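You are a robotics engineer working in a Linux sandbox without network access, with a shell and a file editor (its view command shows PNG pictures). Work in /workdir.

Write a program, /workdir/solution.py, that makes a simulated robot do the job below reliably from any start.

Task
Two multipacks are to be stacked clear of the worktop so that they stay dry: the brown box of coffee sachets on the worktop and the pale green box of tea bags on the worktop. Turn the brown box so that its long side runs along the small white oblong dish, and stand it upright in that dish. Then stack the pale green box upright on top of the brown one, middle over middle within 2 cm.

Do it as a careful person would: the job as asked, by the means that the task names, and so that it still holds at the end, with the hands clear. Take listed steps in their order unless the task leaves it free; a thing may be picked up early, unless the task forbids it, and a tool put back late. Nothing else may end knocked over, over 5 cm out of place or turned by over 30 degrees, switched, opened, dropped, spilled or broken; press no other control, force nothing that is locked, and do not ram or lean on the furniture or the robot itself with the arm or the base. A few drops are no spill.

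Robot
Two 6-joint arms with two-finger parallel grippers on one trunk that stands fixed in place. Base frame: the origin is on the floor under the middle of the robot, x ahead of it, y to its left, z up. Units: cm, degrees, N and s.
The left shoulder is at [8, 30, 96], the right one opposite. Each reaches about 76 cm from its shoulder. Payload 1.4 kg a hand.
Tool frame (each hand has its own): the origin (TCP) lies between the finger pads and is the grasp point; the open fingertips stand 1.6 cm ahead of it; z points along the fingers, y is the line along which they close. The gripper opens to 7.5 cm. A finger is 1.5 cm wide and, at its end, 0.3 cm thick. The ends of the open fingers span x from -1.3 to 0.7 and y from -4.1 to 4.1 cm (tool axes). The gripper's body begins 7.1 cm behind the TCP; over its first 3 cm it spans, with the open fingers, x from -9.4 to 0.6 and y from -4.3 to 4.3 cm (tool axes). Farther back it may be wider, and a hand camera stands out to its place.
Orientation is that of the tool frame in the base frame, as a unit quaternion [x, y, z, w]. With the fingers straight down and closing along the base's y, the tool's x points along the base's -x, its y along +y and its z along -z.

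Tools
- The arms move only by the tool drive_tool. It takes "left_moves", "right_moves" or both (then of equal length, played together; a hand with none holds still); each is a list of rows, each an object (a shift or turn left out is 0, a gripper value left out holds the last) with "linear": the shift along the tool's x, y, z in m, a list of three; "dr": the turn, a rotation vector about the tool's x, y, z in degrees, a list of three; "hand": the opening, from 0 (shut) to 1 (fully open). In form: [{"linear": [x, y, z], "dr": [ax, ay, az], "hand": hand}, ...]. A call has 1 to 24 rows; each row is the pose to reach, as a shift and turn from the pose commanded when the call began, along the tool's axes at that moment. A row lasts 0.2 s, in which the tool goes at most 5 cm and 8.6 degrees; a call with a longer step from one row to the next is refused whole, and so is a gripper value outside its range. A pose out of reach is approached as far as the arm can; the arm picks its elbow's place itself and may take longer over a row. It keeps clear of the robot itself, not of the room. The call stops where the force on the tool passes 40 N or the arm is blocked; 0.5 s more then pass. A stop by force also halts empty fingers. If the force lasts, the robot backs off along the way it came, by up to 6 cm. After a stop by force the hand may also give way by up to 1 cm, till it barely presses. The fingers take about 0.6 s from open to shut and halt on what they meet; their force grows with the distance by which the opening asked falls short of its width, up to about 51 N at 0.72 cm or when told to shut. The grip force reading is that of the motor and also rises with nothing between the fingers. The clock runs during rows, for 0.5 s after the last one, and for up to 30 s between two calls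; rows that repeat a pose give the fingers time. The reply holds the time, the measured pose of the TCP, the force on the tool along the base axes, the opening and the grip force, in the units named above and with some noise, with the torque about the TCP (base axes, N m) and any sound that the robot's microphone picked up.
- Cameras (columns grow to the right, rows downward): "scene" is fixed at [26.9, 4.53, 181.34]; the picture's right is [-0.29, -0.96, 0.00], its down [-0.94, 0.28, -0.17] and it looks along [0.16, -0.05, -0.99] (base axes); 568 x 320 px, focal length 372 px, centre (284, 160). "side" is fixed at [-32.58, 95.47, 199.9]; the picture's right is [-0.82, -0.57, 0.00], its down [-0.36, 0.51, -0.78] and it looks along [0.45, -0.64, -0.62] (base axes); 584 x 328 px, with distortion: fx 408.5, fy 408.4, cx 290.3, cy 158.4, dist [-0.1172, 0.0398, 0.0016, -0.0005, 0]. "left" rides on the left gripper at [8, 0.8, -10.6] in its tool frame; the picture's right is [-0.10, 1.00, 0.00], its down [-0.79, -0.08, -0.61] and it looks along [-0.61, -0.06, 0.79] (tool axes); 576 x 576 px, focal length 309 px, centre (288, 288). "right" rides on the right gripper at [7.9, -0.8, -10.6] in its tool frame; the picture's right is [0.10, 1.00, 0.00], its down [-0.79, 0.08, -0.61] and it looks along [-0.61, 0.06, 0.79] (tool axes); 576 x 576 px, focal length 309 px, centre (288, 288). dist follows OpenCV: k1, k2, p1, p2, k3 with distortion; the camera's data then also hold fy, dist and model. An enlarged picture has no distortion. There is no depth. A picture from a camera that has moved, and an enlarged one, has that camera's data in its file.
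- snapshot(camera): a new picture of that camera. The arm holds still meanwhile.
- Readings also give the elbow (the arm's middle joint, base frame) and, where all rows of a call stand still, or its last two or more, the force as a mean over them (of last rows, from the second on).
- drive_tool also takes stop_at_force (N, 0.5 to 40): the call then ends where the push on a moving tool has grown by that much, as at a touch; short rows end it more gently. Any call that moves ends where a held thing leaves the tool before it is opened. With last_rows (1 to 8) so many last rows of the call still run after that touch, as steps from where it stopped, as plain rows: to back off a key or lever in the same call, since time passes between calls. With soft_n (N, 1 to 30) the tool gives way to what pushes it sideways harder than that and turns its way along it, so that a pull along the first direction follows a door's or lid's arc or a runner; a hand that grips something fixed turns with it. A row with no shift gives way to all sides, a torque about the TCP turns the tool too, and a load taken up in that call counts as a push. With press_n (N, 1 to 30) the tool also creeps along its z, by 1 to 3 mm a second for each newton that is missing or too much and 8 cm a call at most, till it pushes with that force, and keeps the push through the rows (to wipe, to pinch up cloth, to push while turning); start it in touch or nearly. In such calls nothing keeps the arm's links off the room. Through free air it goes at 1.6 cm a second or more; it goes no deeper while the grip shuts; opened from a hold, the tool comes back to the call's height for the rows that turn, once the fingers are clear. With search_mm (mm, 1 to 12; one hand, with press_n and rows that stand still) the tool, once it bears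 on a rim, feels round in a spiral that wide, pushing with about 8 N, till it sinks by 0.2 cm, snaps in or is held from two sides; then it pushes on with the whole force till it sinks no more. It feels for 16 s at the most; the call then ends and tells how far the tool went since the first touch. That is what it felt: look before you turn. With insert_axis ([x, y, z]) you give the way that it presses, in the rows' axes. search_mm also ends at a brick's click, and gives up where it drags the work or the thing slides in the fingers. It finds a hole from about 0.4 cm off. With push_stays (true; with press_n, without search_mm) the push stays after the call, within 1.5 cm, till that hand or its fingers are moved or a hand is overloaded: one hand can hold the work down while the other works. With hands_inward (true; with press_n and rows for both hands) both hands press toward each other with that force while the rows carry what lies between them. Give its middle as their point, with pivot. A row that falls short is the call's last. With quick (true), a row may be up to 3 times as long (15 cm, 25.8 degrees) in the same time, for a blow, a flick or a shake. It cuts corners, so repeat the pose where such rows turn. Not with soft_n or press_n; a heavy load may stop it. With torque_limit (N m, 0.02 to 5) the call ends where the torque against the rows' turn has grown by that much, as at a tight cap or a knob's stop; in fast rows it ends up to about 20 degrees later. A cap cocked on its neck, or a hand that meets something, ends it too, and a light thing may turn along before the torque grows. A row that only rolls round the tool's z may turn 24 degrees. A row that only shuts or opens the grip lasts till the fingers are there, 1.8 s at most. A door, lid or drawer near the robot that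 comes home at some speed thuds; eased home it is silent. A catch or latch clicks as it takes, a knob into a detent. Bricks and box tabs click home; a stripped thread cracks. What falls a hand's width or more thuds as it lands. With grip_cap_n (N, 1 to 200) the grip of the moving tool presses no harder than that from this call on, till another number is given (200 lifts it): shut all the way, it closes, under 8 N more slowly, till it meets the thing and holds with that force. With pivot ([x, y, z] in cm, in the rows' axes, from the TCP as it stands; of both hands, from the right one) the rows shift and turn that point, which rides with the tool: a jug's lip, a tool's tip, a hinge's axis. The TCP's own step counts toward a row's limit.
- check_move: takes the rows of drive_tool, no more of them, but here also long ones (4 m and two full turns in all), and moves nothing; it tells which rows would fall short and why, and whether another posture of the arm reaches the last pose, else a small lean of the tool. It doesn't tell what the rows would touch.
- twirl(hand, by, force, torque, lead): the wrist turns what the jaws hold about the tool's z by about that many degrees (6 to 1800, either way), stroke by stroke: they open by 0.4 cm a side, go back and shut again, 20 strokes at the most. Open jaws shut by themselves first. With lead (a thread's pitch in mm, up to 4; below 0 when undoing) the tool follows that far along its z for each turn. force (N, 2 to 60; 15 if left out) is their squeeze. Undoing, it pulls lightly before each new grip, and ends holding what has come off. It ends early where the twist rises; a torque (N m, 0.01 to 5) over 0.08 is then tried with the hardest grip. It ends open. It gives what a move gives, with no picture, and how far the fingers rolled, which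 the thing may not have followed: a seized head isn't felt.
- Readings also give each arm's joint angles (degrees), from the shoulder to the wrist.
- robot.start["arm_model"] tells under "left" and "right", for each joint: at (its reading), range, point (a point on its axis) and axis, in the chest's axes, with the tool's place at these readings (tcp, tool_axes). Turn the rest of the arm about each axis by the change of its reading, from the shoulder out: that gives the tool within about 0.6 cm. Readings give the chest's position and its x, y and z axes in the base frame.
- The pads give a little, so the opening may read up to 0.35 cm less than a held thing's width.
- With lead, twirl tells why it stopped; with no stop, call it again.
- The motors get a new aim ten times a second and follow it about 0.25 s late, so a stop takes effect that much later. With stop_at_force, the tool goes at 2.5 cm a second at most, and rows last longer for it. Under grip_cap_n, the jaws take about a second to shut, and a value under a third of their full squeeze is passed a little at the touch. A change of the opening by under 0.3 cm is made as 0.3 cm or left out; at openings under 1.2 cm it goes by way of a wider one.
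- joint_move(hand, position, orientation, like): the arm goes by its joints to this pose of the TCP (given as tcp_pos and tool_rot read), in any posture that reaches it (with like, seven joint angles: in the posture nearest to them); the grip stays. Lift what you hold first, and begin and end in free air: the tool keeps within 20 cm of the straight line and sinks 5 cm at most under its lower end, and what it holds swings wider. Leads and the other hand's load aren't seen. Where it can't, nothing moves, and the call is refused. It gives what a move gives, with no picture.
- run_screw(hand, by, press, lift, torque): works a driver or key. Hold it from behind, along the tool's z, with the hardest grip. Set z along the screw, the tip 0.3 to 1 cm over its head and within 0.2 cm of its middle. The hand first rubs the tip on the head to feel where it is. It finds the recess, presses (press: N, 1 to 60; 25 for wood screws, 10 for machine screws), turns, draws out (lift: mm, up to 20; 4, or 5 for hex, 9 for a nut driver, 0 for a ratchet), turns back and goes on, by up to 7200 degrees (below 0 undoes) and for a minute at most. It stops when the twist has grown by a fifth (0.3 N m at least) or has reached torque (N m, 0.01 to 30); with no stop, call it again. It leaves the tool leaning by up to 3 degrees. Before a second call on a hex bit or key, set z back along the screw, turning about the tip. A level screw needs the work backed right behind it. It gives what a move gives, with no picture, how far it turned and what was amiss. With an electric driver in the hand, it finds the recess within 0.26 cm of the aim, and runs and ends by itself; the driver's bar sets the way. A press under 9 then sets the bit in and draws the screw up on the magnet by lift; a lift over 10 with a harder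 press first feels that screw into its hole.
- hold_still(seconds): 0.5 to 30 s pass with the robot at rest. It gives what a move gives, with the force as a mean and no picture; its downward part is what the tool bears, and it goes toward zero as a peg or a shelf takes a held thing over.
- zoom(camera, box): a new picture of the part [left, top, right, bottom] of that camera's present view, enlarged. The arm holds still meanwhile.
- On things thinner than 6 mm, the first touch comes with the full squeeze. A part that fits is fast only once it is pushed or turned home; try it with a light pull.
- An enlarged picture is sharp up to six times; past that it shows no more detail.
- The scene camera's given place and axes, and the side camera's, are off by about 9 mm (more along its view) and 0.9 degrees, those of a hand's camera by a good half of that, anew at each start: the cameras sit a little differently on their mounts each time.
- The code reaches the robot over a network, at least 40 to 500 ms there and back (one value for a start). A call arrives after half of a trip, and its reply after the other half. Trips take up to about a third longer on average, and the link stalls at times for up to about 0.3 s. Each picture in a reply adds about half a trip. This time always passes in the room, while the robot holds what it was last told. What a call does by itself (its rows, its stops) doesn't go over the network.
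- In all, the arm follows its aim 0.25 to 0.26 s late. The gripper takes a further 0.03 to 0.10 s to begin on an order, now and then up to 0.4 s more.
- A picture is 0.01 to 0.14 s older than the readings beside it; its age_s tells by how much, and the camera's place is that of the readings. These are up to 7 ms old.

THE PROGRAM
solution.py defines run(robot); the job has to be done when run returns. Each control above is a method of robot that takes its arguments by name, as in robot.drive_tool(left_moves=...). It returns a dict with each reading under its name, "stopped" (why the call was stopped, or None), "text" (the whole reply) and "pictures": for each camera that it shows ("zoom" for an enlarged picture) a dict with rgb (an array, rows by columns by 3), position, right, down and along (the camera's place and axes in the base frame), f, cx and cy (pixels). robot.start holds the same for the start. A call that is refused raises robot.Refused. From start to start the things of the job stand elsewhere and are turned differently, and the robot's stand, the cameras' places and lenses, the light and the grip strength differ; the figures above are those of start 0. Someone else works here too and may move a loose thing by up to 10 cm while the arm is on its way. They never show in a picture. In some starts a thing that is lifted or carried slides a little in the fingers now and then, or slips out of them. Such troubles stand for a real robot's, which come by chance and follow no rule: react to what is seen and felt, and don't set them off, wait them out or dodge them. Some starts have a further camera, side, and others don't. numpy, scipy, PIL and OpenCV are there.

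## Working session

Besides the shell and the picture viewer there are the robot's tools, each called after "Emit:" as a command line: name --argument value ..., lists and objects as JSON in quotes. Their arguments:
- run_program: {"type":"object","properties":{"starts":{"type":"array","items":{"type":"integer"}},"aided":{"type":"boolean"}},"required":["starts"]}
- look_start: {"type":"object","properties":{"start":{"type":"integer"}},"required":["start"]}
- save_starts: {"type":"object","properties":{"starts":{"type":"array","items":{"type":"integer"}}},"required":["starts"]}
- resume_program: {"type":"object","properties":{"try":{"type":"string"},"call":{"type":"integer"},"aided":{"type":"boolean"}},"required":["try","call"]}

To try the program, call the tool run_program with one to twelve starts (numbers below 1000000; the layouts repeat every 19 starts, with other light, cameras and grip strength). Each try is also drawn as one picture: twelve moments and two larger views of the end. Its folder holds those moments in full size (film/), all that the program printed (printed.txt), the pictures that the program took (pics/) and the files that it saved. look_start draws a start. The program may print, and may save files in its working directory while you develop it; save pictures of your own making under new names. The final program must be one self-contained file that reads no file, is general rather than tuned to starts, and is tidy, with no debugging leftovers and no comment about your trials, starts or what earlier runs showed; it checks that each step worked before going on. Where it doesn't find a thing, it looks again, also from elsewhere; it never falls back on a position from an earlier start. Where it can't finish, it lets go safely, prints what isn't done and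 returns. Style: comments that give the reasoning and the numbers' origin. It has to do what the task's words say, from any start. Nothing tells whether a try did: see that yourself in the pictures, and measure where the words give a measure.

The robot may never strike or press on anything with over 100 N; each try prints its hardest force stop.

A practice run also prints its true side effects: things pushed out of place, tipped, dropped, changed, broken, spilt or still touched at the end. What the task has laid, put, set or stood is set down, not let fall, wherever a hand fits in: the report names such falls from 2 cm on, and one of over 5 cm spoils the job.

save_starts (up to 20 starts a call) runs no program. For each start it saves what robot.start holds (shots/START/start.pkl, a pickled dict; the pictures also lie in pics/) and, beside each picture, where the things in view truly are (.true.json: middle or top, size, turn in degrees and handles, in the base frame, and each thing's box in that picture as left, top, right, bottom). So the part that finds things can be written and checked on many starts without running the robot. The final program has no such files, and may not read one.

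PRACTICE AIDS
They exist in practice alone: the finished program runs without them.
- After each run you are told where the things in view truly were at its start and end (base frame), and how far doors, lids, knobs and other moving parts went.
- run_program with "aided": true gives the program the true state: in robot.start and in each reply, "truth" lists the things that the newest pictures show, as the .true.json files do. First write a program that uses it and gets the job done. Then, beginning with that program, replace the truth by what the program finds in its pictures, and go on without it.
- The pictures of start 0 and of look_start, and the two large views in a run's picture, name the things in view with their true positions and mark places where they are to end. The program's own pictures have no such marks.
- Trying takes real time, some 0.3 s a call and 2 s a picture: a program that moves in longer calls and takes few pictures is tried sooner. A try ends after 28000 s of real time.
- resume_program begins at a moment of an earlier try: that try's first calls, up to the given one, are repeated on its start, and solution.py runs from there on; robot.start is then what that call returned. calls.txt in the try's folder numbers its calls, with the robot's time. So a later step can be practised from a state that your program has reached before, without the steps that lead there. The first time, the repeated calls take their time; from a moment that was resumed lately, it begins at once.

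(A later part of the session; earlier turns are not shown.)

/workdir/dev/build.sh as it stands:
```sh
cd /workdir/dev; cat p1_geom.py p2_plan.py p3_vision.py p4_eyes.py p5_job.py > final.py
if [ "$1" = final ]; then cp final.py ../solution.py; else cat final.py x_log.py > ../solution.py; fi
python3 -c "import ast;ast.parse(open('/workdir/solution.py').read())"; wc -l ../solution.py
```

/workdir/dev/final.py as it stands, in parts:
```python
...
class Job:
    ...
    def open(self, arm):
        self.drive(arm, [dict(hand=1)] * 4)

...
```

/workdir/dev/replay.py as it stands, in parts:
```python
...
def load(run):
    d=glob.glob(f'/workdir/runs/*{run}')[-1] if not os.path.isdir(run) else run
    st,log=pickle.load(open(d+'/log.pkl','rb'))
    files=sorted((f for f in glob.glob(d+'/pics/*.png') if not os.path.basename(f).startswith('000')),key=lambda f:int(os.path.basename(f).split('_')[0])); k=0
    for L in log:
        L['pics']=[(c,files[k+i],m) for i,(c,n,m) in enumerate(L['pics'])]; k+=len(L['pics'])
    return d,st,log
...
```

Emit:
run_program --starts '[2001,2002,2003,2004,2005,2006,2007,2008,2009,2010,2011,2012]' --aided false

```text
start 2001: the program ran to its end; ended at 171 s after 143 calls; force stops 0; side effects: none; picture: runs/015_start2001/film.png
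truly, at the start (base frame, cm): instant coffee box middle [56.1, -16.7, 87.1], turned -135.0 degrees; soap dish top [40.5, -4.2, 80.4], turned 171.0 degrees; lotus tea box middle [57.7, 18.4, 86.5], turned -135.0 degrees; hob plug middle [56.4, 40.9, 80.0], turned -45.0 degrees; kettle plug middle [56.4, 40.9, 100.0], turned -45.0 degrees; first ring key middle [62.6, -21.6, 80.6], slid to -0.0 (shut 0.0, open 0.2); soap dish middle [40.5, -4.2, 80.8], turned 171.0 degrees; kettle cord middle [66.5, 27.9, 83.9]; kettle switch middle [78.0, -10.5, 84.4], turned to 0.0 degrees (shut 0.0, open 14.0); hob cord middle [43.6, 10.2, 50.6]
truly, at the end (base frame, cm): instant coffee box middle [40.6, -3.8, 86.9], turned 171.0 degrees; soap dish top [40.5, -4.2, 80.4], turned 171.0 degrees; lotus tea box middle [41.0, -3.4, 99.9], turned 168.0 degrees; kettle plug middle [56.4, 40.9, 100.0], turned -45.0 degrees; soap dish middle [40.5, -4.2, 80.8], turned 171.0 degrees; hob plug middle [56.4, 40.9, 80.0], turned -45.0 degrees; first ring key middle [62.6, -21.6, 80.6], slid to -0.0 (shut 0.0, open 0.2); kettle cord middle [66.5, 27.9, 83.9]; hob minus key middle [71.1, -30.1, 80.6], slid to -0.0 (shut 0.0, open 0.2)
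truly, parts that move: first ring key slides from 0 (shut) to 2 (open) mm: -0 at the start, -0 to -0 on the way, -0 at the end; kettle switch turns from 0 (shut) to 14 (open) degrees: 0 at the start, 0 to 0 on the way, 0 at the end; hob minus key slides from 0 (shut) to 2 (open) mm: -0 at the start, -0 to -0 on the way, -0 at the end; kettle lid turns from 0 (shut) to 82 (open) degrees: -0 at the start, -0 to -0 on the way, -0 at the end; hob power key slides from 0 (shut) to 2 (open) mm: -0 at the start, -0 to -0 on the way, -0 at the end
Done: the brown box stands along the dish and the green box on top of it.

start 2002: the program ran to its end; ended at 668 s after 565 calls; force stops 0; side effects: lotus tea box tipped; lotus tea box was dropped, not set down; picture: runs/015_start2002/film.png
truly, at the start (base frame, cm): instant coffee box middle [56.1, -16.7, 87.1], turned -135.0 degrees; soap dish top [40.0, -1.6, 80.4], turned 52.0 degrees; lotus tea box middle [50.8, 9.3, 86.5], turned -135.0 degrees; hob plug middle [56.4, 40.9, 80.0], turned -45.0 degrees; kettle plug middle [56.4, 40.9, 100.0], turned -45.0 degrees; first ring key middle [62.6, -21.6, 80.6], slid to -0.0 (shut 0.0, open 0.2); kettle cord middle [66.5, 27.9, 83.9]; soap dish middle [40.0, -1.6, 80.8], turned 52.0 degrees; kettle switch middle [78.0, -10.5, 84.4], turned to 0.0 degrees (shut 0.0, open 14.0); hob cord middle [43.6, 10.2, 50.6]
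truly, at the end (base frame, cm): instant coffee box middle [40.5, -1.1, 86.9], turned -128.0 degrees; soap dish top [40.0, -1.6, 80.4], turned 52.0 degrees; lotus tea box middle [18.6, 2.1, 6.8], turned 6.0 degrees; kettle plug middle [56.4, 40.9, 100.0], turned -45.0 degrees; soap dish middle [40.0, -1.6, 80.8], turned 52.0 degrees; hob plug middle [56.4, 40.9, 80.0], turned -45.0 degrees; first ring key middle [62.6, -21.6, 80.6], slid to -0.0 (shut 0.0, open 0.2); kettle cord middle [66.5, 27.9, 83.9]; hob minus key middle [71.1, -30.1, 80.6], slid to -0.0 (shut 0.0, open 0.2)
truly, parts that move: first ring key slides from 0 (shut) to 2 (open) mm: -0 at the start, -0 to -0 on the way, -0 at the end; kettle switch turns from 0 (shut) to 14 (open) degrees: 0 at the start, 0 to 0 on the way, 0 at the end; hob minus key slides from 0 (shut) to 2 (open) mm: -0 at the start, -0 to -0 on the way, -0 at the end; kettle lid turns from 0 (shut) to 82 (open) degrees: -0 at the start, -0 to -0 on the way, -0 at the end; hob power key slides from 0 (shut) to 2 (open) mm: -0 at the start, -0 to -0 on the way, -0 at the end; hob plus key slides from 0 (shut) to 2 (open) mm: -0 at the start, -0 to -0 on the way, -0 at the end
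Starting over: the green box has slid in the fingers.
Starting over: the green box has slipped out of the fingers.
Starting over: the green box has slipped out of the fingers.
Starting over: not found standing: the green box.
Starting over: not found standing: the green box.
Starting over: not found standing: the green box.
Starting over: not found standing: the green box.
Starting over: not found standing: the green box.
Starting over: not found standing: the green box.
Starting over: not found standing: the green box.
Not done: the green box is not seen standing on the brown one.

start 2003: the program ran to its end; ended at 155 s after 150 calls; force stops 0; side effects: none; picture: runs/015_start2003/film.png
truly, at the start (base frame, cm): instant coffee box middle [63.2, -16.7, 87.1], turned -135.0 degrees; soap dish top [50.6, -8.4, 80.4], turned -101.0 degrees; lotus tea box middle [54.4, 5.4, 86.5], turned -135.0 degrees; soap dish middle [50.6, -8.4, 80.8], turned -101.0 degrees; hob plug middle [63.5, 40.9, 80.0], turned -45.0 degrees; kettle plug middle [63.5, 40.9, 100.0], turned -45.0 degrees; first ring key middle [69.7, -21.6, 80.6], slid to -0.0 (shut 0.0, open 0.2); kettle cord middle [73.5, 27.9, 83.9]; hob cord middle [50.6, 10.2, 50.6]
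truly, at the end (base frame, cm): instant coffee box middle [50.7, -7.9, 86.9], turned -100.0 degrees; soap dish top [50.6, -8.4, 80.4], turned -101.0 degrees; lotus tea box middle [51.0, -8.2, 99.9], turned -117.0 degrees; kettle plug middle [63.5, 40.9, 100.0], turned -45.0 degrees; soap dish middle [50.6, -8.4, 80.8], turned -101.0 degrees; hob plug middle [63.5, 40.9, 80.0], turned -45.0 degrees; first ring key middle [69.7, -21.6, 80.6], slid to -0.0 (shut 0.0, open 0.2); kettle cord middle [73.5, 27.9, 83.9]
truly, parts that move: first ring key slides from 0 (shut) to 2 (open) mm: -0 at the start, -0 to -0 on the way, -0 at the end; hob minus key slides from 0 (shut) to 2 (open) mm: -0 at the start, -0 to -0 on the way, -0 at the end; kettle switch turns from 0 (shut) to 14 (open) degrees: 0 at the start, 0 to 0 on the way, 0 at the end; kettle lid turns from 0 (shut) to 82 (open) degrees: -0 at the start, -0 to -0 on the way, -0 at the end
Done: the brown box stands along the dish and the green box on top of it.

start 2004: the program ran to its end; ended at 202 s after 197 calls; force stops 0; side effects: none; picture: runs/015_start2004/film.png
truly, at the start (base frame, cm): instant coffee box middle [59.7, -6.1, 87.1], turned -135.0 degrees; soap dish top [48.6, 3.7, 80.4], turned 89.0 degrees; lotus tea box middle [58.6, 14.6, 86.5], turned -135.0 degrees; soap dish middle [48.6, 3.7, 80.8], turned 89.0 degrees; hob plug middle [60.0, 51.5, 80.0], turned -45.0 degrees; kettle plug middle [60.0, 51.5, 100.0], turned -45.0 degrees; kettle cord middle [70.0, 38.5, 83.9]; first ring key middle [66.1, -11.0, 80.6], slid to -0.0 (shut 0.0, open 0.2); hob cord middle [47.1, 20.8, 50.6]
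truly, at the end (base frame, cm): instant coffee box middle [48.7, 3.8, 86.9], turned -91.0 degrees; soap dish top [48.7, 3.7, 80.4], turned 89.0 degrees; lotus tea box middle [48.8, 3.9, 99.9], turned 87.0 degrees; soap dish middle [48.7, 3.7, 80.8], turned 89.0 degrees; kettle plug middle [60.0, 51.5, 100.0], turned -45.0 degrees; first ring key middle [66.1, -11.0, 80.6], slid to -0.0 (shut 0.0, open 0.2); kettle cord middle [70.0, 38.5, 83.9]; hob plug middle [60.0, 51.5, 80.0], turned -45.0 degrees
truly, parts that move: first ring key slides from 0 (shut) to 2 (open) mm: -0 at the start, -0 to -0 on the way, -0 at the end; kettle lid turns from 0 (shut) to 82 (open) degrees: -0 at the start, -0 to -0 on the way, -0 at the end; kettle switch turns from 0 (shut) to 14 (open) degrees: 0 at the start, 0 to 0 on the way, 0 at the end; hob minus key slides from 0 (shut) to 2 (open) mm: -0 at the start, -0 to -0 on the way, -0 at the end; hob power key slides from 0 (shut) to 2 (open) mm: -0 at the start, -0 to -0 on the way, -0 at the end; hob plus key slides from 0 (shut) to 2 (open) mm: -0 at the start, -0 to -0 on the way, -0 at the end
Done: the brown box stands along the dish and the green box on top of it.

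start 2005: the program ran to its end; ended at 141 s after 141 calls; force stops 0; side effects: none; picture: runs/015_start2005/film.png
truly, at the start (base frame, cm): instant coffee box middle [56.1, -9.6, 87.1], turned -135.0 degrees; soap dish top [36.9, -3.0, 80.4], turned -121.0 degrees; lotus tea box middle [61.0, 18.8, 86.5], turned -135.0 degrees; hob plug middle [56.4, 47.9, 80.0], turned -45.0 degrees; kettle plug middle [56.4, 47.9, 100.0], turned -45.0 degrees; kettle cord middle [66.5, 35.0, 83.9]; soap dish middle [36.9, -3.0, 80.8], turned -121.0 degrees; hob cord middle [43.6, 17.2, 50.6]
truly, at the end (base frame, cm): instant coffee box middle [37.4, -2.5, 86.9], turned -121.0 degrees; soap dish top [36.9, -3.0, 80.4], turned -121.0 degrees; lotus tea box middle [37.4, -2.6, 99.9], turned 88.0 degrees; kettle plug middle [56.4, 47.9, 100.0], turned -45.0 degrees; soap dish middle [36.9, -3.0, 80.8], turned -121.0 degrees; first ring key middle [62.6, -14.5, 80.6], slid to -0.0 (shut 0.0, open 0.2); kettle cord middle [66.5, 35.0, 83.9]; hob plug middle [56.4, 47.9, 80.0], turned -45.0 degrees; hob minus key middle [71.1, -23.0, 80.6], slid to -0.0 (shut 0.0, open 0.2)
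truly, parts that move: first ring key slides from 0 (shut) to 2 (open) mm: -0 at the start, -0 to -0 on the way, -0 at the end; hob minus key slides from 0 (shut) to 2 (open) mm: -0 at the start, -0 to -0 on the way, -0 at the end; hob power key slides from 0 (shut) to 2 (open) mm: -0 at the start, -0 to -0 on the way, -0 at the end; kettle switch turns from 0 (shut) to 14 (open) degrees: 0 at the start, 0 to 0 on the way, 0 at the end; kettle lid turns from 0 (shut) to 82 (open) degrees: -0 at the start, -0 to -0 on the way, -0 at the end
Done: the brown box stands along the dish and the green box on top of it.

start 2006: the program ran to its end; ended at 147 s after 144 calls; force stops 0; side effects: none; picture: runs/015_start2006/film.png
truly, at the start (base frame, cm): instant coffee box middle [56.1, -9.6, 87.1], turned -135.0 degrees; soap dish top [39.0, -3.8, 80.4], turned 21.0 degrees; lotus tea box middle [54.9, 20.4, 86.5], turned -135.0 degrees; hob plug middle [56.4, 47.9, 80.0], turned -45.0 degrees; kettle plug middle [56.4, 47.9, 100.0], turned -45.0 degrees; soap dish middle [39.0, -3.8, 80.8], turned 21.0 degrees; kettle cord middle [66.5, 35.0, 83.9]; first ring key middle [62.6, -14.5, 80.6], slid to -0.0 (shut 0.0, open 0.2); hob minus key middle [71.1, -23.0, 80.6], slid to -0.0 (shut 0.0, open 0.2); hob cord middle [43.6, 17.2, 50.6]
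truly, at the end (base frame, cm): instant coffee box middle [39.5, -3.6, 86.9], turned -160.0 degrees; soap dish top [39.0, -3.8, 80.4], turned 21.0 degrees; lotus tea box middle [39.5, -3.4, 99.9], turned -176.0 degrees; kettle plug middle [56.4, 47.9, 100.0], turned -45.0 degrees; soap dish middle [39.0, -3.8, 80.8], turned 21.0 degrees; first ring key middle [62.6, -14.5, 80.6], slid to -0.0 (shut 0.0, open 0.2); kettle cord middle [66.5, 35.0, 83.9]; hob plug middle [56.4, 47.9, 80.0], turned -45.0 degrees; hob minus key middle [71.1, -23.0, 80.6], slid to -0.0 (shut 0.0, open 0.2)
truly, parts that move: first ring key slides from 0 (shut) to 2 (open) mm: -0 at the start, -0 to -0 on the way, -0 at the end; hob minus key slides from 0 (shut) to 2 (open) mm: -0 at the start, -0 to -0 on the way, -0 at the end; kettle lid turns from 0 (shut) to 82 (open) degrees: -0 at the start, -0 to -0 on the way, -0 at the end; hob power key slides from 0 (shut) to 2 (open) mm: -0 at the start, -0 to -0 on the way, -0 at the end; kettle switch turns from 0 (shut) to 14 (open) degrees: 0 at the start, 0 to 0 on the way, 0 at the end; hob plus key slides from 0 (shut) to 2 (open) mm: -0 at the start, -0 to -0 on the way, -0 at the end
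Done: the brown box stands along the dish and the green box on top of it.

start 2007: the program ran to its end; ended at 189 s after 197 calls; force stops 0; side effects: none; picture: runs/015_start2007/film.png
truly, at the start (base frame, cm): instant coffee box middle [52.6, -13.2, 87.1], turned -135.0 degrees; soap dish top [39.4, -0.4, 80.4], turned -114.0 degrees; lotus tea box middle [47.0, 11.7, 86.5], turned -135.0 degrees; hob plug middle [52.9, 44.4, 80.0], turned -45.0 degrees; kettle plug middle [52.9, 44.4, 100.0], turned -45.0 degrees; kettle cord middle [62.9, 31.4, 83.9]; hob minus key middle [67.5, -26.5, 80.6], slid to -0.0 (shut 0.0, open 0.2); soap dish middle [39.4, -0.4, 80.8], turned -114.0 degrees; hob cord middle [40.0, 13.7, 50.6]; kettle switch middle [74.4, -6.9, 84.4], turned to 0.0 degrees (shut 0.0, open 14.0); kettle base middle [75.8, 4.1, 81.7], turned -97.0 degrees
truly, at the end (base frame, cm): instant coffee box middle [39.6, 0.1, 86.9], turned -115.0 degrees; soap dish top [39.4, -0.3, 80.4], turned -114.0 degrees; lotus tea box middle [39.6, 0.2, 99.9], turned -116.0 degrees; kettle plug middle [52.9, 44.4, 100.0], turned -45.0 degrees; first ring key middle [59.0, -18.0, 80.6], slid to -0.0 (shut 0.0, open 0.2); kettle cord middle [62.9, 31.4, 83.9]; hob plug middle [52.9, 44.4, 80.0], turned -45.0 degrees; soap dish middle [39.4, -0.3, 80.8], turned -114.0 degrees; hob minus key middle [67.5, -26.5, 80.6], slid to -0.0 (shut 0.0, open 0.2); hob power key middle [71.8, -30.8, 80.6], slid to -0.0 (shut 0.0, open 0.2)
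truly, parts that move: hob minus key slides from 0 (shut) to 2 (open) mm: -0 at the start, -0 to -0 on the way, -0 at the end; kettle switch turns from 0 (shut) to 14 (open) degrees: 0 at the start, 0 to 0 on the way, 0 at the end; first ring key slides from 0 (shut) to 2 (open) mm: -0 at the start, -0 to -0 on the way, -0 at the end; hob power key slides from 0 (shut) to 2 (open) mm: -0 at the start, -0 to -0 on the way, -0 at the end; kettle lid turns from 0 (shut) to 82 (open) degrees: -0 at the start, -0 to -0 on the way, -0 at the end
Done: the brown box stands along the dish and the green box on top of it.

start 2008: the program ran to its end; ended at 137 s after 137 calls; force stops 0; side effects: none; picture: runs/015_start2008/film.png
truly, at the start (base frame, cm): instant coffee box middle [59.7, -13.2, 87.1], turned -135.0 degrees; soap dish top [45.0, 2.2, 80.4], turned 70.0 degrees; lotus tea box middle [61.2, 5.3, 86.5], turned -135.0 degrees; hob plug middle [60.0, 44.4, 80.0], turned -45.0 degrees; kettle plug middle [60.0, 44.4, 100.0], turned -45.0 degrees; soap dish middle [45.0, 2.2, 80.8], turned 70.0 degrees; first ring key middle [66.1, -18.0, 80.6], slid to -0.0 (shut 0.0, open 0.2); kettle cord middle [70.0, 31.4, 83.9]; hob minus key middle [74.6, -26.5, 80.6], slid to -0.0 (shut 0.0, open 0.2); hob cord middle [47.1, 13.7, 50.6]
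truly, at the end (base frame, cm): instant coffee box middle [45.4, 2.5, 86.9], turned -110.0 degrees; soap dish top [45.0, 2.2, 80.4], turned 70.0 degrees; lotus tea box middle [45.7, 2.6, 99.9], turned -111.0 degrees; kettle plug middle [60.0, 44.4, 100.0], turned -45.0 degrees; soap dish middle [45.0, 2.2, 80.8], turned 70.0 degrees; first ring key middle [66.1, -18.0, 80.6], slid to -0.0 (shut 0.0, open 0.2); hob plug middle [60.0, 44.4, 80.0], turned -45.0 degrees; kettle cord middle [70.0, 31.4, 83.9]
truly, parts that move: first ring key slides from 0 (shut) to 2 (open) mm: -0 at the start, -0 to -0 on the way, -0 at the end; hob minus key slides from 0 (shut) to 2 (open) mm: -0 at the start, -0 to -0 on the way, -0 at the end; hob power key slides from 0 (shut) to 2 (open) mm: -0 at the start, -0 to -0 on the way, -0 at the end; kettle switch turns from 0 (shut) to 14 (open) degrees: 0 at the start, 0 to 0 on the way, 0 at the end; kettle lid turns from 0 (shut) to 82 (open) degrees: -0 at the start, -0 to -0 on the way, -0 at the end
Done: the brown box stands along the dish and the green box on top of it.

start 2009: the program ran to its end; ended at 196 s after 204 calls; force stops 0; side effects: none; picture: runs/015_start2009/film.png
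truly, at the start (base frame, cm): instant coffee box middle [59.7, -13.2, 87.1], turned -135.0 degrees; soap dish top [49.5, 0.8, 80.4], turned 102.0 degrees; lotus tea box middle [59.1, 14.8, 86.5], turned -135.0 degrees; kettle plug middle [60.0, 44.4, 100.0], turned -45.0 degrees; first ring key middle [66.1, -18.0, 80.6], slid to -0.0 (shut 0.0, open 0.2); kettle cord middle [70.0, 31.4, 83.9]; soap dish middle [49.5, 0.8, 80.8], turned 102.0 degrees; hob minus key middle [74.6, -26.5, 80.6], slid to -0.0 (shut 0.0, open 0.2); hob cord middle [47.1, 13.7, 50.6]
truly, at the end (base frame, cm): instant coffee box middle [49.3, 0.9, 86.9], turned -79.0 degrees; soap dish top [49.5, 0.9, 80.4], turned 102.0 degrees; lotus tea box middle [49.4, 0.7, 99.9], turned 101.0 degrees; kettle plug middle [60.0, 44.4, 100.0], turned -45.0 degrees; soap dish middle [49.5, 0.9, 80.8], turned 102.0 degrees; first ring key middle [66.1, -18.0, 80.6], slid to -0.0 (shut 0.0, open 0.2); hob plug middle [60.0, 44.4, 80.0], turned -45.0 degrees; kettle cord middle [70.0, 31.4, 83.9]
truly, parts that move: first ring key slides from 0 (shut) to 2 (open) mm: -0 at the start, -0 to -0 on the way, -0 at the end; hob minus key slides from 0 (shut) to 2 (open) mm: -0 at the start, -0 to -0 on the way, -0 at the end; kettle lid turns from 0 (shut) to 82 (open) degrees: -0 at the start, -0 to -0 on the way, -0 at the end; kettle switch turns from 0 (shut) to 14 (open) degrees: 0 at the start, 0 to 0 on the way, 0 at the end; hob power key slides from 0 (shut) to 2 (open) mm: -0 at the start, -0 to -0 on the way, -0 at the end
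Done: the brown box stands along the dish and the green box on top of it.

start 2010: the program ran to its end; ended at 154 s after 146 calls; force stops 0; side effects: none; picture: runs/015_start2010/film.png
truly, at the start (base frame, cm): instant coffee box middle [59.7, -13.2, 87.1], turned -135.0 degrees; soap dish top [43.4, -1.6, 80.4], turned 46.0 degrees; lotus tea box middle [61.7, 5.9, 86.5], turned -135.0 degrees; kettle plug middle [60.0, 44.4, 100.0], turned -45.0 degrees; soap dish middle [43.4, -1.6, 80.8], turned 46.0 degrees; first ring key middle [66.1, -18.0, 80.6], slid to -0.0 (shut 0.0, open 0.2); kettle cord middle [70.0, 31.4, 83.9]; hob minus key middle [74.6, -26.5, 80.6], slid to -0.0 (shut 0.0, open 0.2); hob power key middle [78.8, -30.8, 80.6], slid to -0.0 (shut 0.0, open 0.2); hob cord middle [47.1, 13.7, 50.6]; hob plus key middle [83.1, -35.0, 80.6], slid to -0.0 (shut 0.0, open 0.2)
truly, at the end (base frame, cm): instant coffee box middle [43.7, -0.8, 86.9], turned -134.0 degrees; soap dish top [43.4, -1.6, 80.4], turned 46.0 degrees; lotus tea box middle [43.8, -0.8, 99.9], turned -134.0 degrees; kettle plug middle [60.0, 44.4, 100.0], turned -45.0 degrees; soap dish middle [43.4, -1.6, 80.8], turned 46.0 degrees; first ring key middle [66.1, -18.0, 80.6], slid to -0.0 (shut 0.0, open 0.2); kettle cord middle [70.0, 31.4, 83.9]
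truly, parts that move: first ring key slides from 0 (shut) to 2 (open) mm: -0 at the start, -0 to -0 on the way, -0 at the end; hob minus key slides from 0 (shut) to 2 (open) mm: -0 at the start, -0 to -0 on the way, -0 at the end; hob power key slides from 0 (shut) to 2 (open) mm: -0 at the start, -0 to -0 on the way, -0 at the end; hob plus key slides from 0 (shut) to 2 (open) mm: -0 at the start, -0 to -0 on the way, -0 at the end; kettle lid turns from 0 (shut) to 82 (open) degrees: -0 at the start, -0 to -0 on the way, -0 at the end; kettle switch turns from 0 (shut) to 14 (open) degrees: 0 at the start, 0 to 0 on the way, 0 at the end; first grease filter flap turns from 0 (shut) to 75 (open) degrees: 0.2 at the start, 0.2 to 0.2 on the way, 0.2 at the end
Done: the brown box stands along the dish and the green box on top of it.

start 2011: the program ran to its end; ended at 183 s after 188 calls; force stops 0; side effects: none; picture: runs/015_start2011/film.png
truly, at the start (base frame, cm): instant coffee box middle [56.1, -16.7, 87.1], turned -135.0 degrees; soap dish top [40.0, -13.4, 80.4], turned 40.0 degrees; lotus tea box middle [46.0, -2.3, 86.5], turned -135.0 degrees; soap dish middle [40.0, -13.4, 80.8], turned 40.0 degrees; hob plug middle [56.4, 40.9, 80.0], turned -45.0 degrees; kettle plug middle [56.4, 40.9, 100.0], turned -45.0 degrees; first ring key middle [62.6, -21.6, 80.6], slid to -0.0 (shut 0.0, open 0.2); kettle cord middle [66.5, 27.9, 83.9]; hob minus key middle [71.1, -30.1, 80.6], slid to -0.0 (shut 0.0, open 0.2); hob power key middle [75.3, -34.3, 80.6], slid to -0.0 (shut 0.0, open 0.2); hob plus key middle [79.5, -38.5, 80.6], slid to -0.0 (shut 0.0, open 0.2); kettle switch middle [78.0, -10.5, 84.4], turned to 0.0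 degrees (shut 0.0, open 14.0); hob cord middle [43.6, 10.2, 50.6]
truly, at the end (base frame, cm): instant coffee box middle [40.4, -13.3, 86.9], turned -140.0 degrees; soap dish top [40.0, -13.4, 80.4], turned 40.0 degrees; lotus tea box middle [40.9, -13.3, 99.9], turned -143.0 degrees; kettle plug middle [56.4, 40.9, 100.0], turned -45.0 degrees; soap dish middle [40.0, -13.4, 80.8], turned 40.0 degrees; hob plug middle [56.4, 40.9, 80.0], turned -45.0 degrees; kettle cord middle [66.5, 27.9, 83.9]; first ring key middle [62.6, -21.6, 80.6], slid to -0.0 (shut 0.0, open 0.2)
truly, parts that move: first ring key slides from 0 (shut) to 2 (open) mm: -0 at the start, -0 to -0 on the way, -0 at the end; hob minus key slides from 0 (shut) to 2 (open) mm: -0 at the start, -0 to -0 on the way, -0 at the end; hob power key slides from 0 (shut) to 2 (open) mm: -0 at the start, -0 to -0 on the way, -0 at the end; hob plus key slides from 0 (shut) to 2 (open) mm: -0 at the start, -0 to -0 on the way, -0 at the end; kettle switch turns from 0 (shut) to 14 (open) degrees: 0 at the start, 0 to 0 on the way, 0 at the end; kettle lid turns from 0 (shut) to 82 (open) degrees: -0 at the start, -0 to -0 on the way, -0 at the end
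Done: the brown box stands along the dish and the green box on top of it.

start 2012: the program ran to its end; ended at 174 s after 133 calls; force stops 0; side effects: none; picture: runs/015_start2012/film.png
truly, at the start (base frame, cm): instant coffee box middle [63.2, -16.7, 87.1], turned -135.0 degrees; soap dish top [51.6, -8.6, 80.4], turned -169.0 degrees; lotus tea box middle [56.7, 9.3, 86.5], turned -135.0 degrees; soap dish middle [51.6, -8.6, 80.8], turned -169.0 degrees; hob plug middle [63.5, 40.9, 80.0], turned -45.0 degrees; kettle plug middle [63.5, 40.9, 100.0], turned -45.0 degrees; first ring key middle [69.7, -21.6, 80.6], slid to -0.0 (shut 0.0, open 0.2); kettle cord middle [73.5, 27.9, 83.9]; hob cord middle [50.6, 10.2, 50.6]
truly, at the end (base frame, cm): instant coffee box middle [51.8, -9.1, 86.9], turned -166.0 degrees; soap dish top [51.6, -8.6, 80.4], turned -169.0 degrees; lotus tea box middle [52.4, -9.1, 99.9], turned -165.0 degrees; kettle plug middle [63.5, 40.9, 100.0], turned -45.0 degrees; soap dish middle [51.6, -8.6, 80.8], turned -169.0 degrees; first ring key middle [69.7, -21.6, 80.6], slid to -0.0 (shut 0.0, open 0.2); hob plug middle [63.5, 40.9, 80.0], turned -45.0 degrees; kettle cord middle [73.5, 27.9, 83.9]
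truly, parts that move: first ring key slides from 0 (shut) to 2 (open) mm: -0 at the start, -0 to -0 on the way, -0 at the end; kettle lid turns from 0 (shut) to 82 (open) degrees: -0 at the start, -0 to -0 on the way, -0 at the end; hob minus key slides from 0 (shut) to 2 (open) mm: -0 at the start, -0 to -0 on the way, -0 at the end; kettle switch turns from 0 (shut) to 14 (open) degrees: 0 at the start, 0 to 0 on the way, 0 at the end; hob power key slides from 0 (shut) to 2 (open) mm: -0 at the start, -0 to -0 on the way, -0 at the end
Done: the brown box stands along the dish and the green box on top of it.
```

View /workdir/runs/015_start2002/film.png

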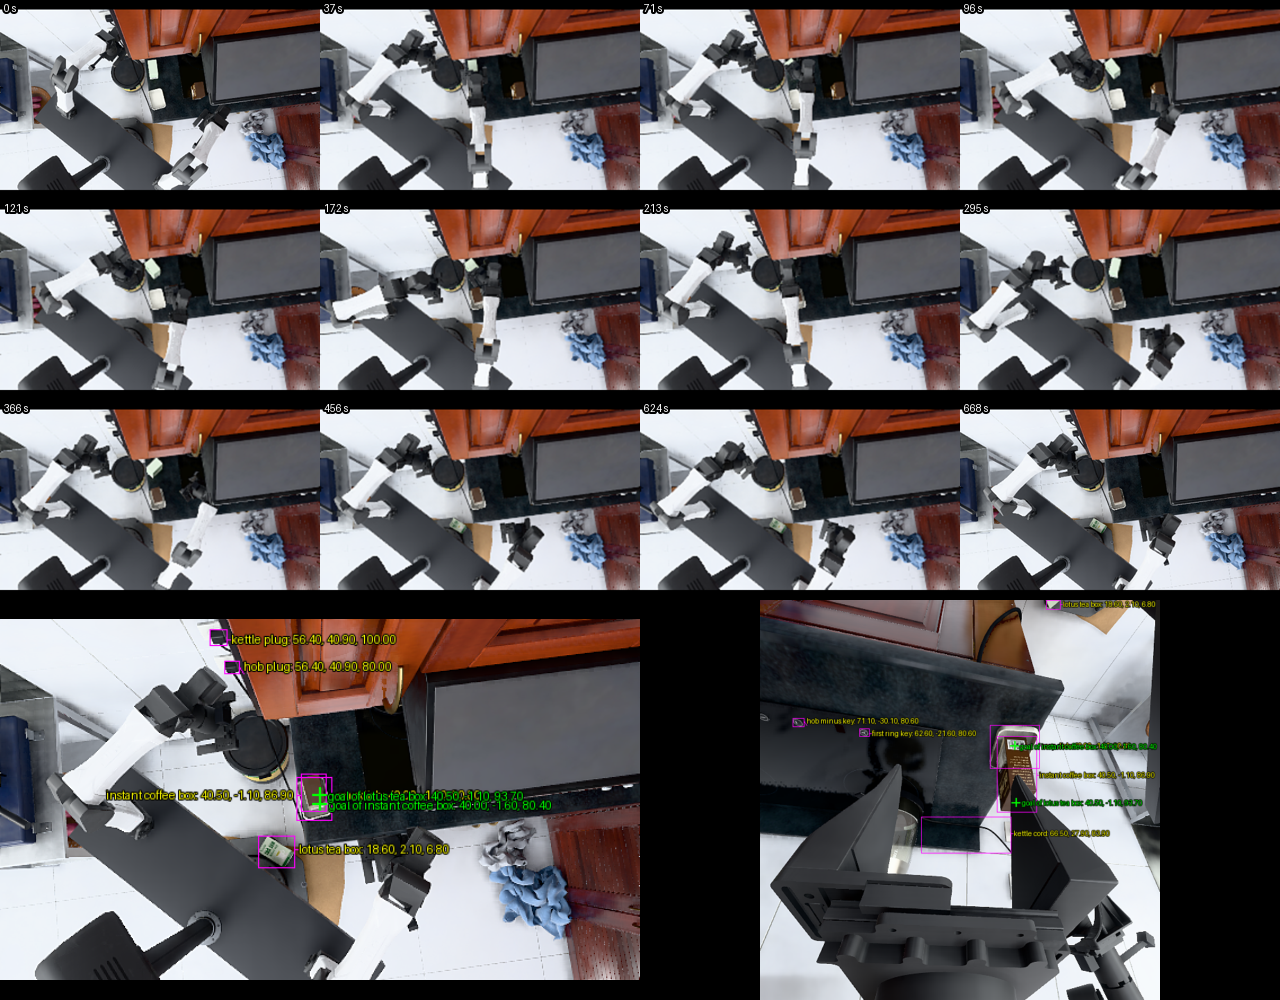

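```bash
cd /workdir/runs/015_start2002; wc -l calls.txt; sed -n 1,3p calls.txt | cut -c1-200; grep -n -i "stop\|left the\|sound\|grip_cap" calls.txt | cut -c1-220; ls pics | wc -l; ls pics | sed -n 1,4p
```

```text
565 calls.txt
1 4.6 s drive_tool
2 9.2 s drive_tool
3 9.4 s snapshot
566
000_left.json
000_left.png
000_right.json
000_right.png
```

```bash
cd /workdir/dev; cp ../solution.py final_015.py; sh build.sh
```

```text
1674 ../solution.py
```

Emit:
run_program --starts '[2002]' --aided true

```text
start 2002: the program ran to its end; ended at 215 s after 196 calls; force stops 0; side effects: none; picture: runs/016_start2002/film.png
truly, at the start (base frame, cm): instant coffee box middle [56.1, -16.7, 87.1], turned -135.0 degrees; soap dish top [40.0, -1.6, 80.4], turned 52.0 degrees; lotus tea box middle [50.8, 9.3, 86.5], turned -135.0 degrees; hob plug middle [56.4, 40.9, 80.0], turned -45.0 degrees; kettle plug middle [56.4, 40.9, 100.0], turned -45.0 degrees; first ring key middle [62.6, -21.6, 80.6], slid to -0.0 (shut 0.0, open 0.2); kettle cord middle [66.5, 27.9, 83.9]; soap dish middle [40.0, -1.6, 80.8], turned 52.0 degrees; kettle switch middle [78.0, -10.5, 84.4], turned to 0.0 degrees (shut 0.0, open 14.0); hob cord middle [43.6, 10.2, 50.6]
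truly, at the end (base frame, cm): instant coffee box middle [40.1, -1.1, 86.9], turned -128.0 degrees; soap dish top [40.0, -1.6, 80.4], turned 52.0 degrees; lotus tea box middle [40.6, -1.0, 99.9], turned -130.0 degrees; kettle plug middle [56.4, 40.9, 100.0], turned -45.0 degrees; soap dish middle [40.0, -1.6, 80.8], turned 52.0 degrees; hob plug middle [56.4, 40.9, 80.0], turned -45.0 degrees; kettle cord middle [66.5, 27.9, 83.9]; first ring key middle [62.6, -21.6, 80.6], slid to -0.0 (shut 0.0, open 0.2); hob minus key middle [71.1, -30.1, 80.6], slid to -0.0 (shut 0.0, open 0.2)
truly, parts that move: first ring key slides from 0 (shut) to 2 (open) mm: -0 at the start, -0 to -0 on the way, -0 at the end; kettle switch turns from 0 (shut) to 14 (open) degrees: 0 at the start, 0 to 0 on the way, 0 at the end; hob minus key slides from 0 (shut) to 2 (open) mm: -0 at the start, -0 to -0 on the way, -0 at the end; kettle lid turns from 0 (shut) to 82 (open) degrees: -0 at the start, -0 to -0 on the way, -0 at the end
Done: the brown box stands along the dish and the green box on top of it.
t=213 calls=196
```

```bash
cd /workdir/runs/015_start2002; python3 - <<'EOF'
import os,json,re
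calls=[l.split() for l in open('calls.txt')]
print(''.join((('\n%d(%ss) '%(int(c[0]),c[1][:-2])) if int(c[0])%25==0 else '')+c[3][0] for c in calls[149:400]))
p=sorted(f for f in os.listdir('pics') if f.endswith('.png')); print(p[:8],p[-3:])
print(json.load(open('pics/'+p[20][:-4]+'.json')).keys())
EOF
```

```text
150(174s) dddsddsdddsdddsdsdddddssd
175(199s) ssddsszdssdssdssddssddssz
200(222s) ddddsszdddddddddsszddsszd
225(250s) dsszddssdsddsdddsddsddddd
250(279s) ssdssdddddsszddssddssddsd
275(320s) ddsdsddddsdddddssddssdssz
300(343s) ddddsszdddddddsszddsszdds
325(369s) szddssddssddssddsddsdsdds
350(398s) dddddssdssdssdddddsszddss
375(429s) zddsszddsszddsszddsszddss
400(463s) z
['000_left.png', '000_right.png', '000_scene.png', '000_side.png', '004_left.png', '005_right.png', '006_zoom.png', '010_left.png'] ['612_left.png', '613_right.png', '614_zoom.png']
dict_keys(['position', 'right', 'down', 'along', 'f', 'cx', 'cy', 'age_s'])
```

```bash
cd /workdir/runs/015_start2002; cat > /workdir/dev/seq.py <<'EOF'
import os,sys,cv2,numpy as np
d=sys.argv[1]; want=[int(a) for a in sys.argv[2:]]
calls=[l.split() for l in open(d+'/calls.txt')]
shots=[c for c in calls if c[3]!='drive_tool']
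p=sorted(f for f in os.listdir(d+'/pics') if f.endswith('.png') and not f.startswith('000'))
assert len(p)==len(shots)
T=[]
for c,f in zip(shots,p):
    if int(c[0]) in want:
        im=cv2.resize(cv2.imread(d+'/pics/'+f),(320,320)); im=(255*(im/255)**0.7).astype(np.uint8)
        cv2.putText(im,'%s %s %ss'%(c[0],f[4:-4],c[1]),(3,14),0,0.5,(0,255,255),2); T.append(im)
while len(T)%4: T.append(0*T[0])
cv2.imwrite('/tmp/a.png',np.vstack([np.hstack(T[i:i+4]) for i in range(0,len(T),4)]))
EOF
python3 /workdir/dev/seq.py . 172 175 250 253 289 292 348 355 356 358 359 361 362 369 370 371
```

```text
(no output)
```

View /tmp/a.png

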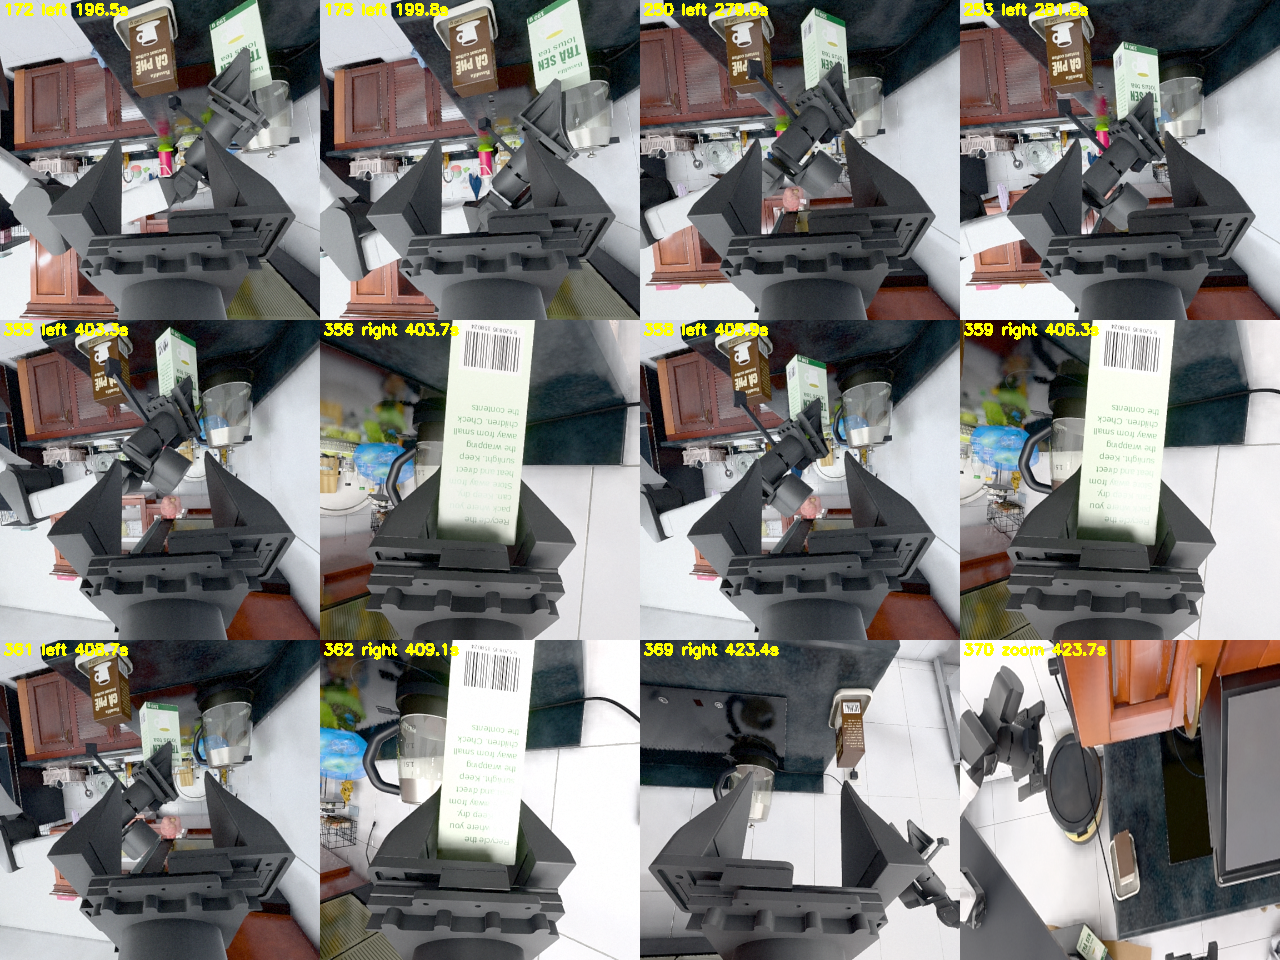

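```bash
cd /workdir/dev; cat > slides.py <<'EOF'
import sys,glob,pickle,numpy as np
from scipy.spatial.transform import Rotation as R
np.set_printoptions(precision=1,suppress=True)
n=0;ev=0
for d in sorted(sum([glob.glob('/workdir/runs/'+a) for a in sys.argv[1:]],[])):
    try: st,L=pickle.load(open(d+'/log.pkl','rb'))
    except Exception: continue
    prev=None
    for i,l in enumerate(L):
        h=l['before'].get('held')
        if not h or h[0] not in l['truth']: prev=None; continue
        c,y,t=l['truth'][h[0]]; r=l['read']; Rm=R.from_quat(r[h[1]+'_tool_rot']).as_matrix()
        p=Rm.T@(c-np.array(r[h[1]+'_tcp_pos']))
        if prev is None:
            n+=1; j=i-1; r0=L[j]['read']
            if h[0] in L[j]['truth']: prev=(R.from_quat(r0[h[1]+'_tool_rot']).as_matrix().T@(L[j]['truth'][h[0]][0]-np.array(r0[h[1]+'_tcp_pos'])),0,0)
        if prev is not None and np.hypot(*(p-prev[0])[[0,2]])>1.3:
            print(d.split('/')[-1],'L',i,l['tag'],h[0],'moved',Rm@(p-prev[0]),'tilt',t,'z %.1f'%c[2],'w',r[h[1]+'_width'],'F',r[h[1]+'_grasp_force'])
        prev=(p,t,c[2])
print(n,'holds')
EOF
python3 slides.py '00[6789]*' '010*' '012*' | cut -c1-120 | tail -30; grep -h -B1 "STOP" ../runs/0{09,10,11,12}*/trace.txt | cut -c1-110 | head -24
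```

```text
007_start1 L 20 carry brown moved [ 0.4  0.7 -3.2] tilt 1 z 87.3 w 4.47 F 29.2
007_start11 L 24 carry green moved [-0.2 -0.4 -2.1] tilt 0 z 87.0 w 4.43 F 29.4
007_start2 L 24 carry brown moved [ 1.3 -0.1 -3.6] tilt 19 z 87.4 w 4.46 F 26.3
007_start3 L 23 carry green moved [-0.2 -0.2 -2.4] tilt 1 z 86.8 w 4.41 F 26.7
007_start9 L 20 carry brown moved [ 0.3 -0.3 -3.2] tilt 1 z 87.2 w 4.42 F 25.9
009_start24 L 6 carry green moved [-0.   0.2 -2.9] tilt 3 z 86.6 w 4.4 F 27.6
009_start27 L 7 carry green moved [-0.4 -0.2 -2.2] tilt 1 z 87.3 w 4.44 F 30.4
009_start27 L 46 carry green moved [-0.1 -0.4 -1.8] tilt 1 z 88.1 w 4.42 F 29.4
009_start29 L 11 carry brown moved [-0.8 -1.1 -3.2] tilt 0 z 87.3 w 4.41 F 28.9
010_start35 L 7 carry green moved [-0.1 -1.1 -2.5] tilt 1 z 87.4 w 4.42 F 27.5
010_start35 L 21 carry brown moved [ 0.8 -0.3 -3.3] tilt 0 z 87.2 w 4.42 F 26.4
010_start35 L 48 carry green moved [-0.5 -1.4 -2.2] tilt 1 z 88.3 w 4.44 F 26.8
010_start42 L 11 carry green moved [-0.4  0.1 -2.6] tilt 0 z 87.3 w 4.4 F 31.4
012_start46 L 24 carry green moved [-0.7 -0.6 -1.5] tilt 1 z 88.6 w 4.42 F 27.4
012_start54 L 23 carry green moved [-0.1 -0.5 -1.4] tilt 0 z 88.2 w 4.42 F 26.6
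012_start54 L 36 carry green moved [ 0.1 -0.8 -4.1] tilt 1 z 86.5 w 4.42 F 27.0
167 holds
  L38 #171 0.3s b:l0.8   g:lr2.7  d:l0.4   d[ 0.8 -0.3  0. ] -0 b[ 0.8 -0.3 -0. ] 1 g[ 0.8 -0.3  0. ] -1
   #172 STOP stopped in row 5 (right hand): the held thing left the tool; the commanded pose is now the measur
--
#59 t=118 back_off
   #60 STOP stopped in row 3 (right hand): the held thing left the tool; the commanded pose is now the measure
--
#60 t=123 survey
   #61 STOP stopped in row 1 (right hand): the held thing left the tool; the commanded pose is now the measure
--
  L36 #167 0.2s b:lr2.5  g:lr1.9  d:lr0.7  d[-0.5  0.3  0.1] 0 b[-0.2  0.3  0. ] 1 g[-0.2  0.5 -0. ] 1
   #168 STOP stopped in row 5 (left hand): the held thing left the tool; the commanded pose is now the measure
--
  L11 #49 0.2s b:r1.6   g:lr1.5  d:r1.0   b[-0.5  0.1 -0. ] -1 d[-0.3  0.2  0.1] -0 g[-0.2  0.1  0.1] 2
   #50 STOP stopped in row 6 (left hand): the held thing left the tool; the commanded pose is now the measured
--
  L48 #218 0.2s b:lr3.1  g:lr2.1  d:lr1.0  d[-0.4 -0.   0.1] 0 b[-0.1  0.  -0. ] -0 g[-0.1  0.2 -0.1] -1
   #219 STOP stopped in row 5 (left hand): the held thing left the tool; the commanded pose is now the measure
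--
  L56 #253 0.2s b:lr3.4  g:lr1.6  d:r0.7   d[-0.3  0.   0.1] 1 b[-0.3 -0.1  0.1] -1 g[-0.2 -0.1  0.1] -1
   #254 STOP stopped in row 5 (left hand): the held thing left the tool; the commanded pose is now the measure
--
     #154 l go 3.3/1 miss [-0.5  0.5 -2.5]/4.2 w4.42 m22
   #155 STOP stopped in row 4 (left hand): the held thing left the tool; the commanded pose is now the measure
```

```bash
cd /workdir/dev; sh build.sh; echo "GRIP_FORCE = 200" >> ../solution.py
```

```text
1674 ../solution.py
```

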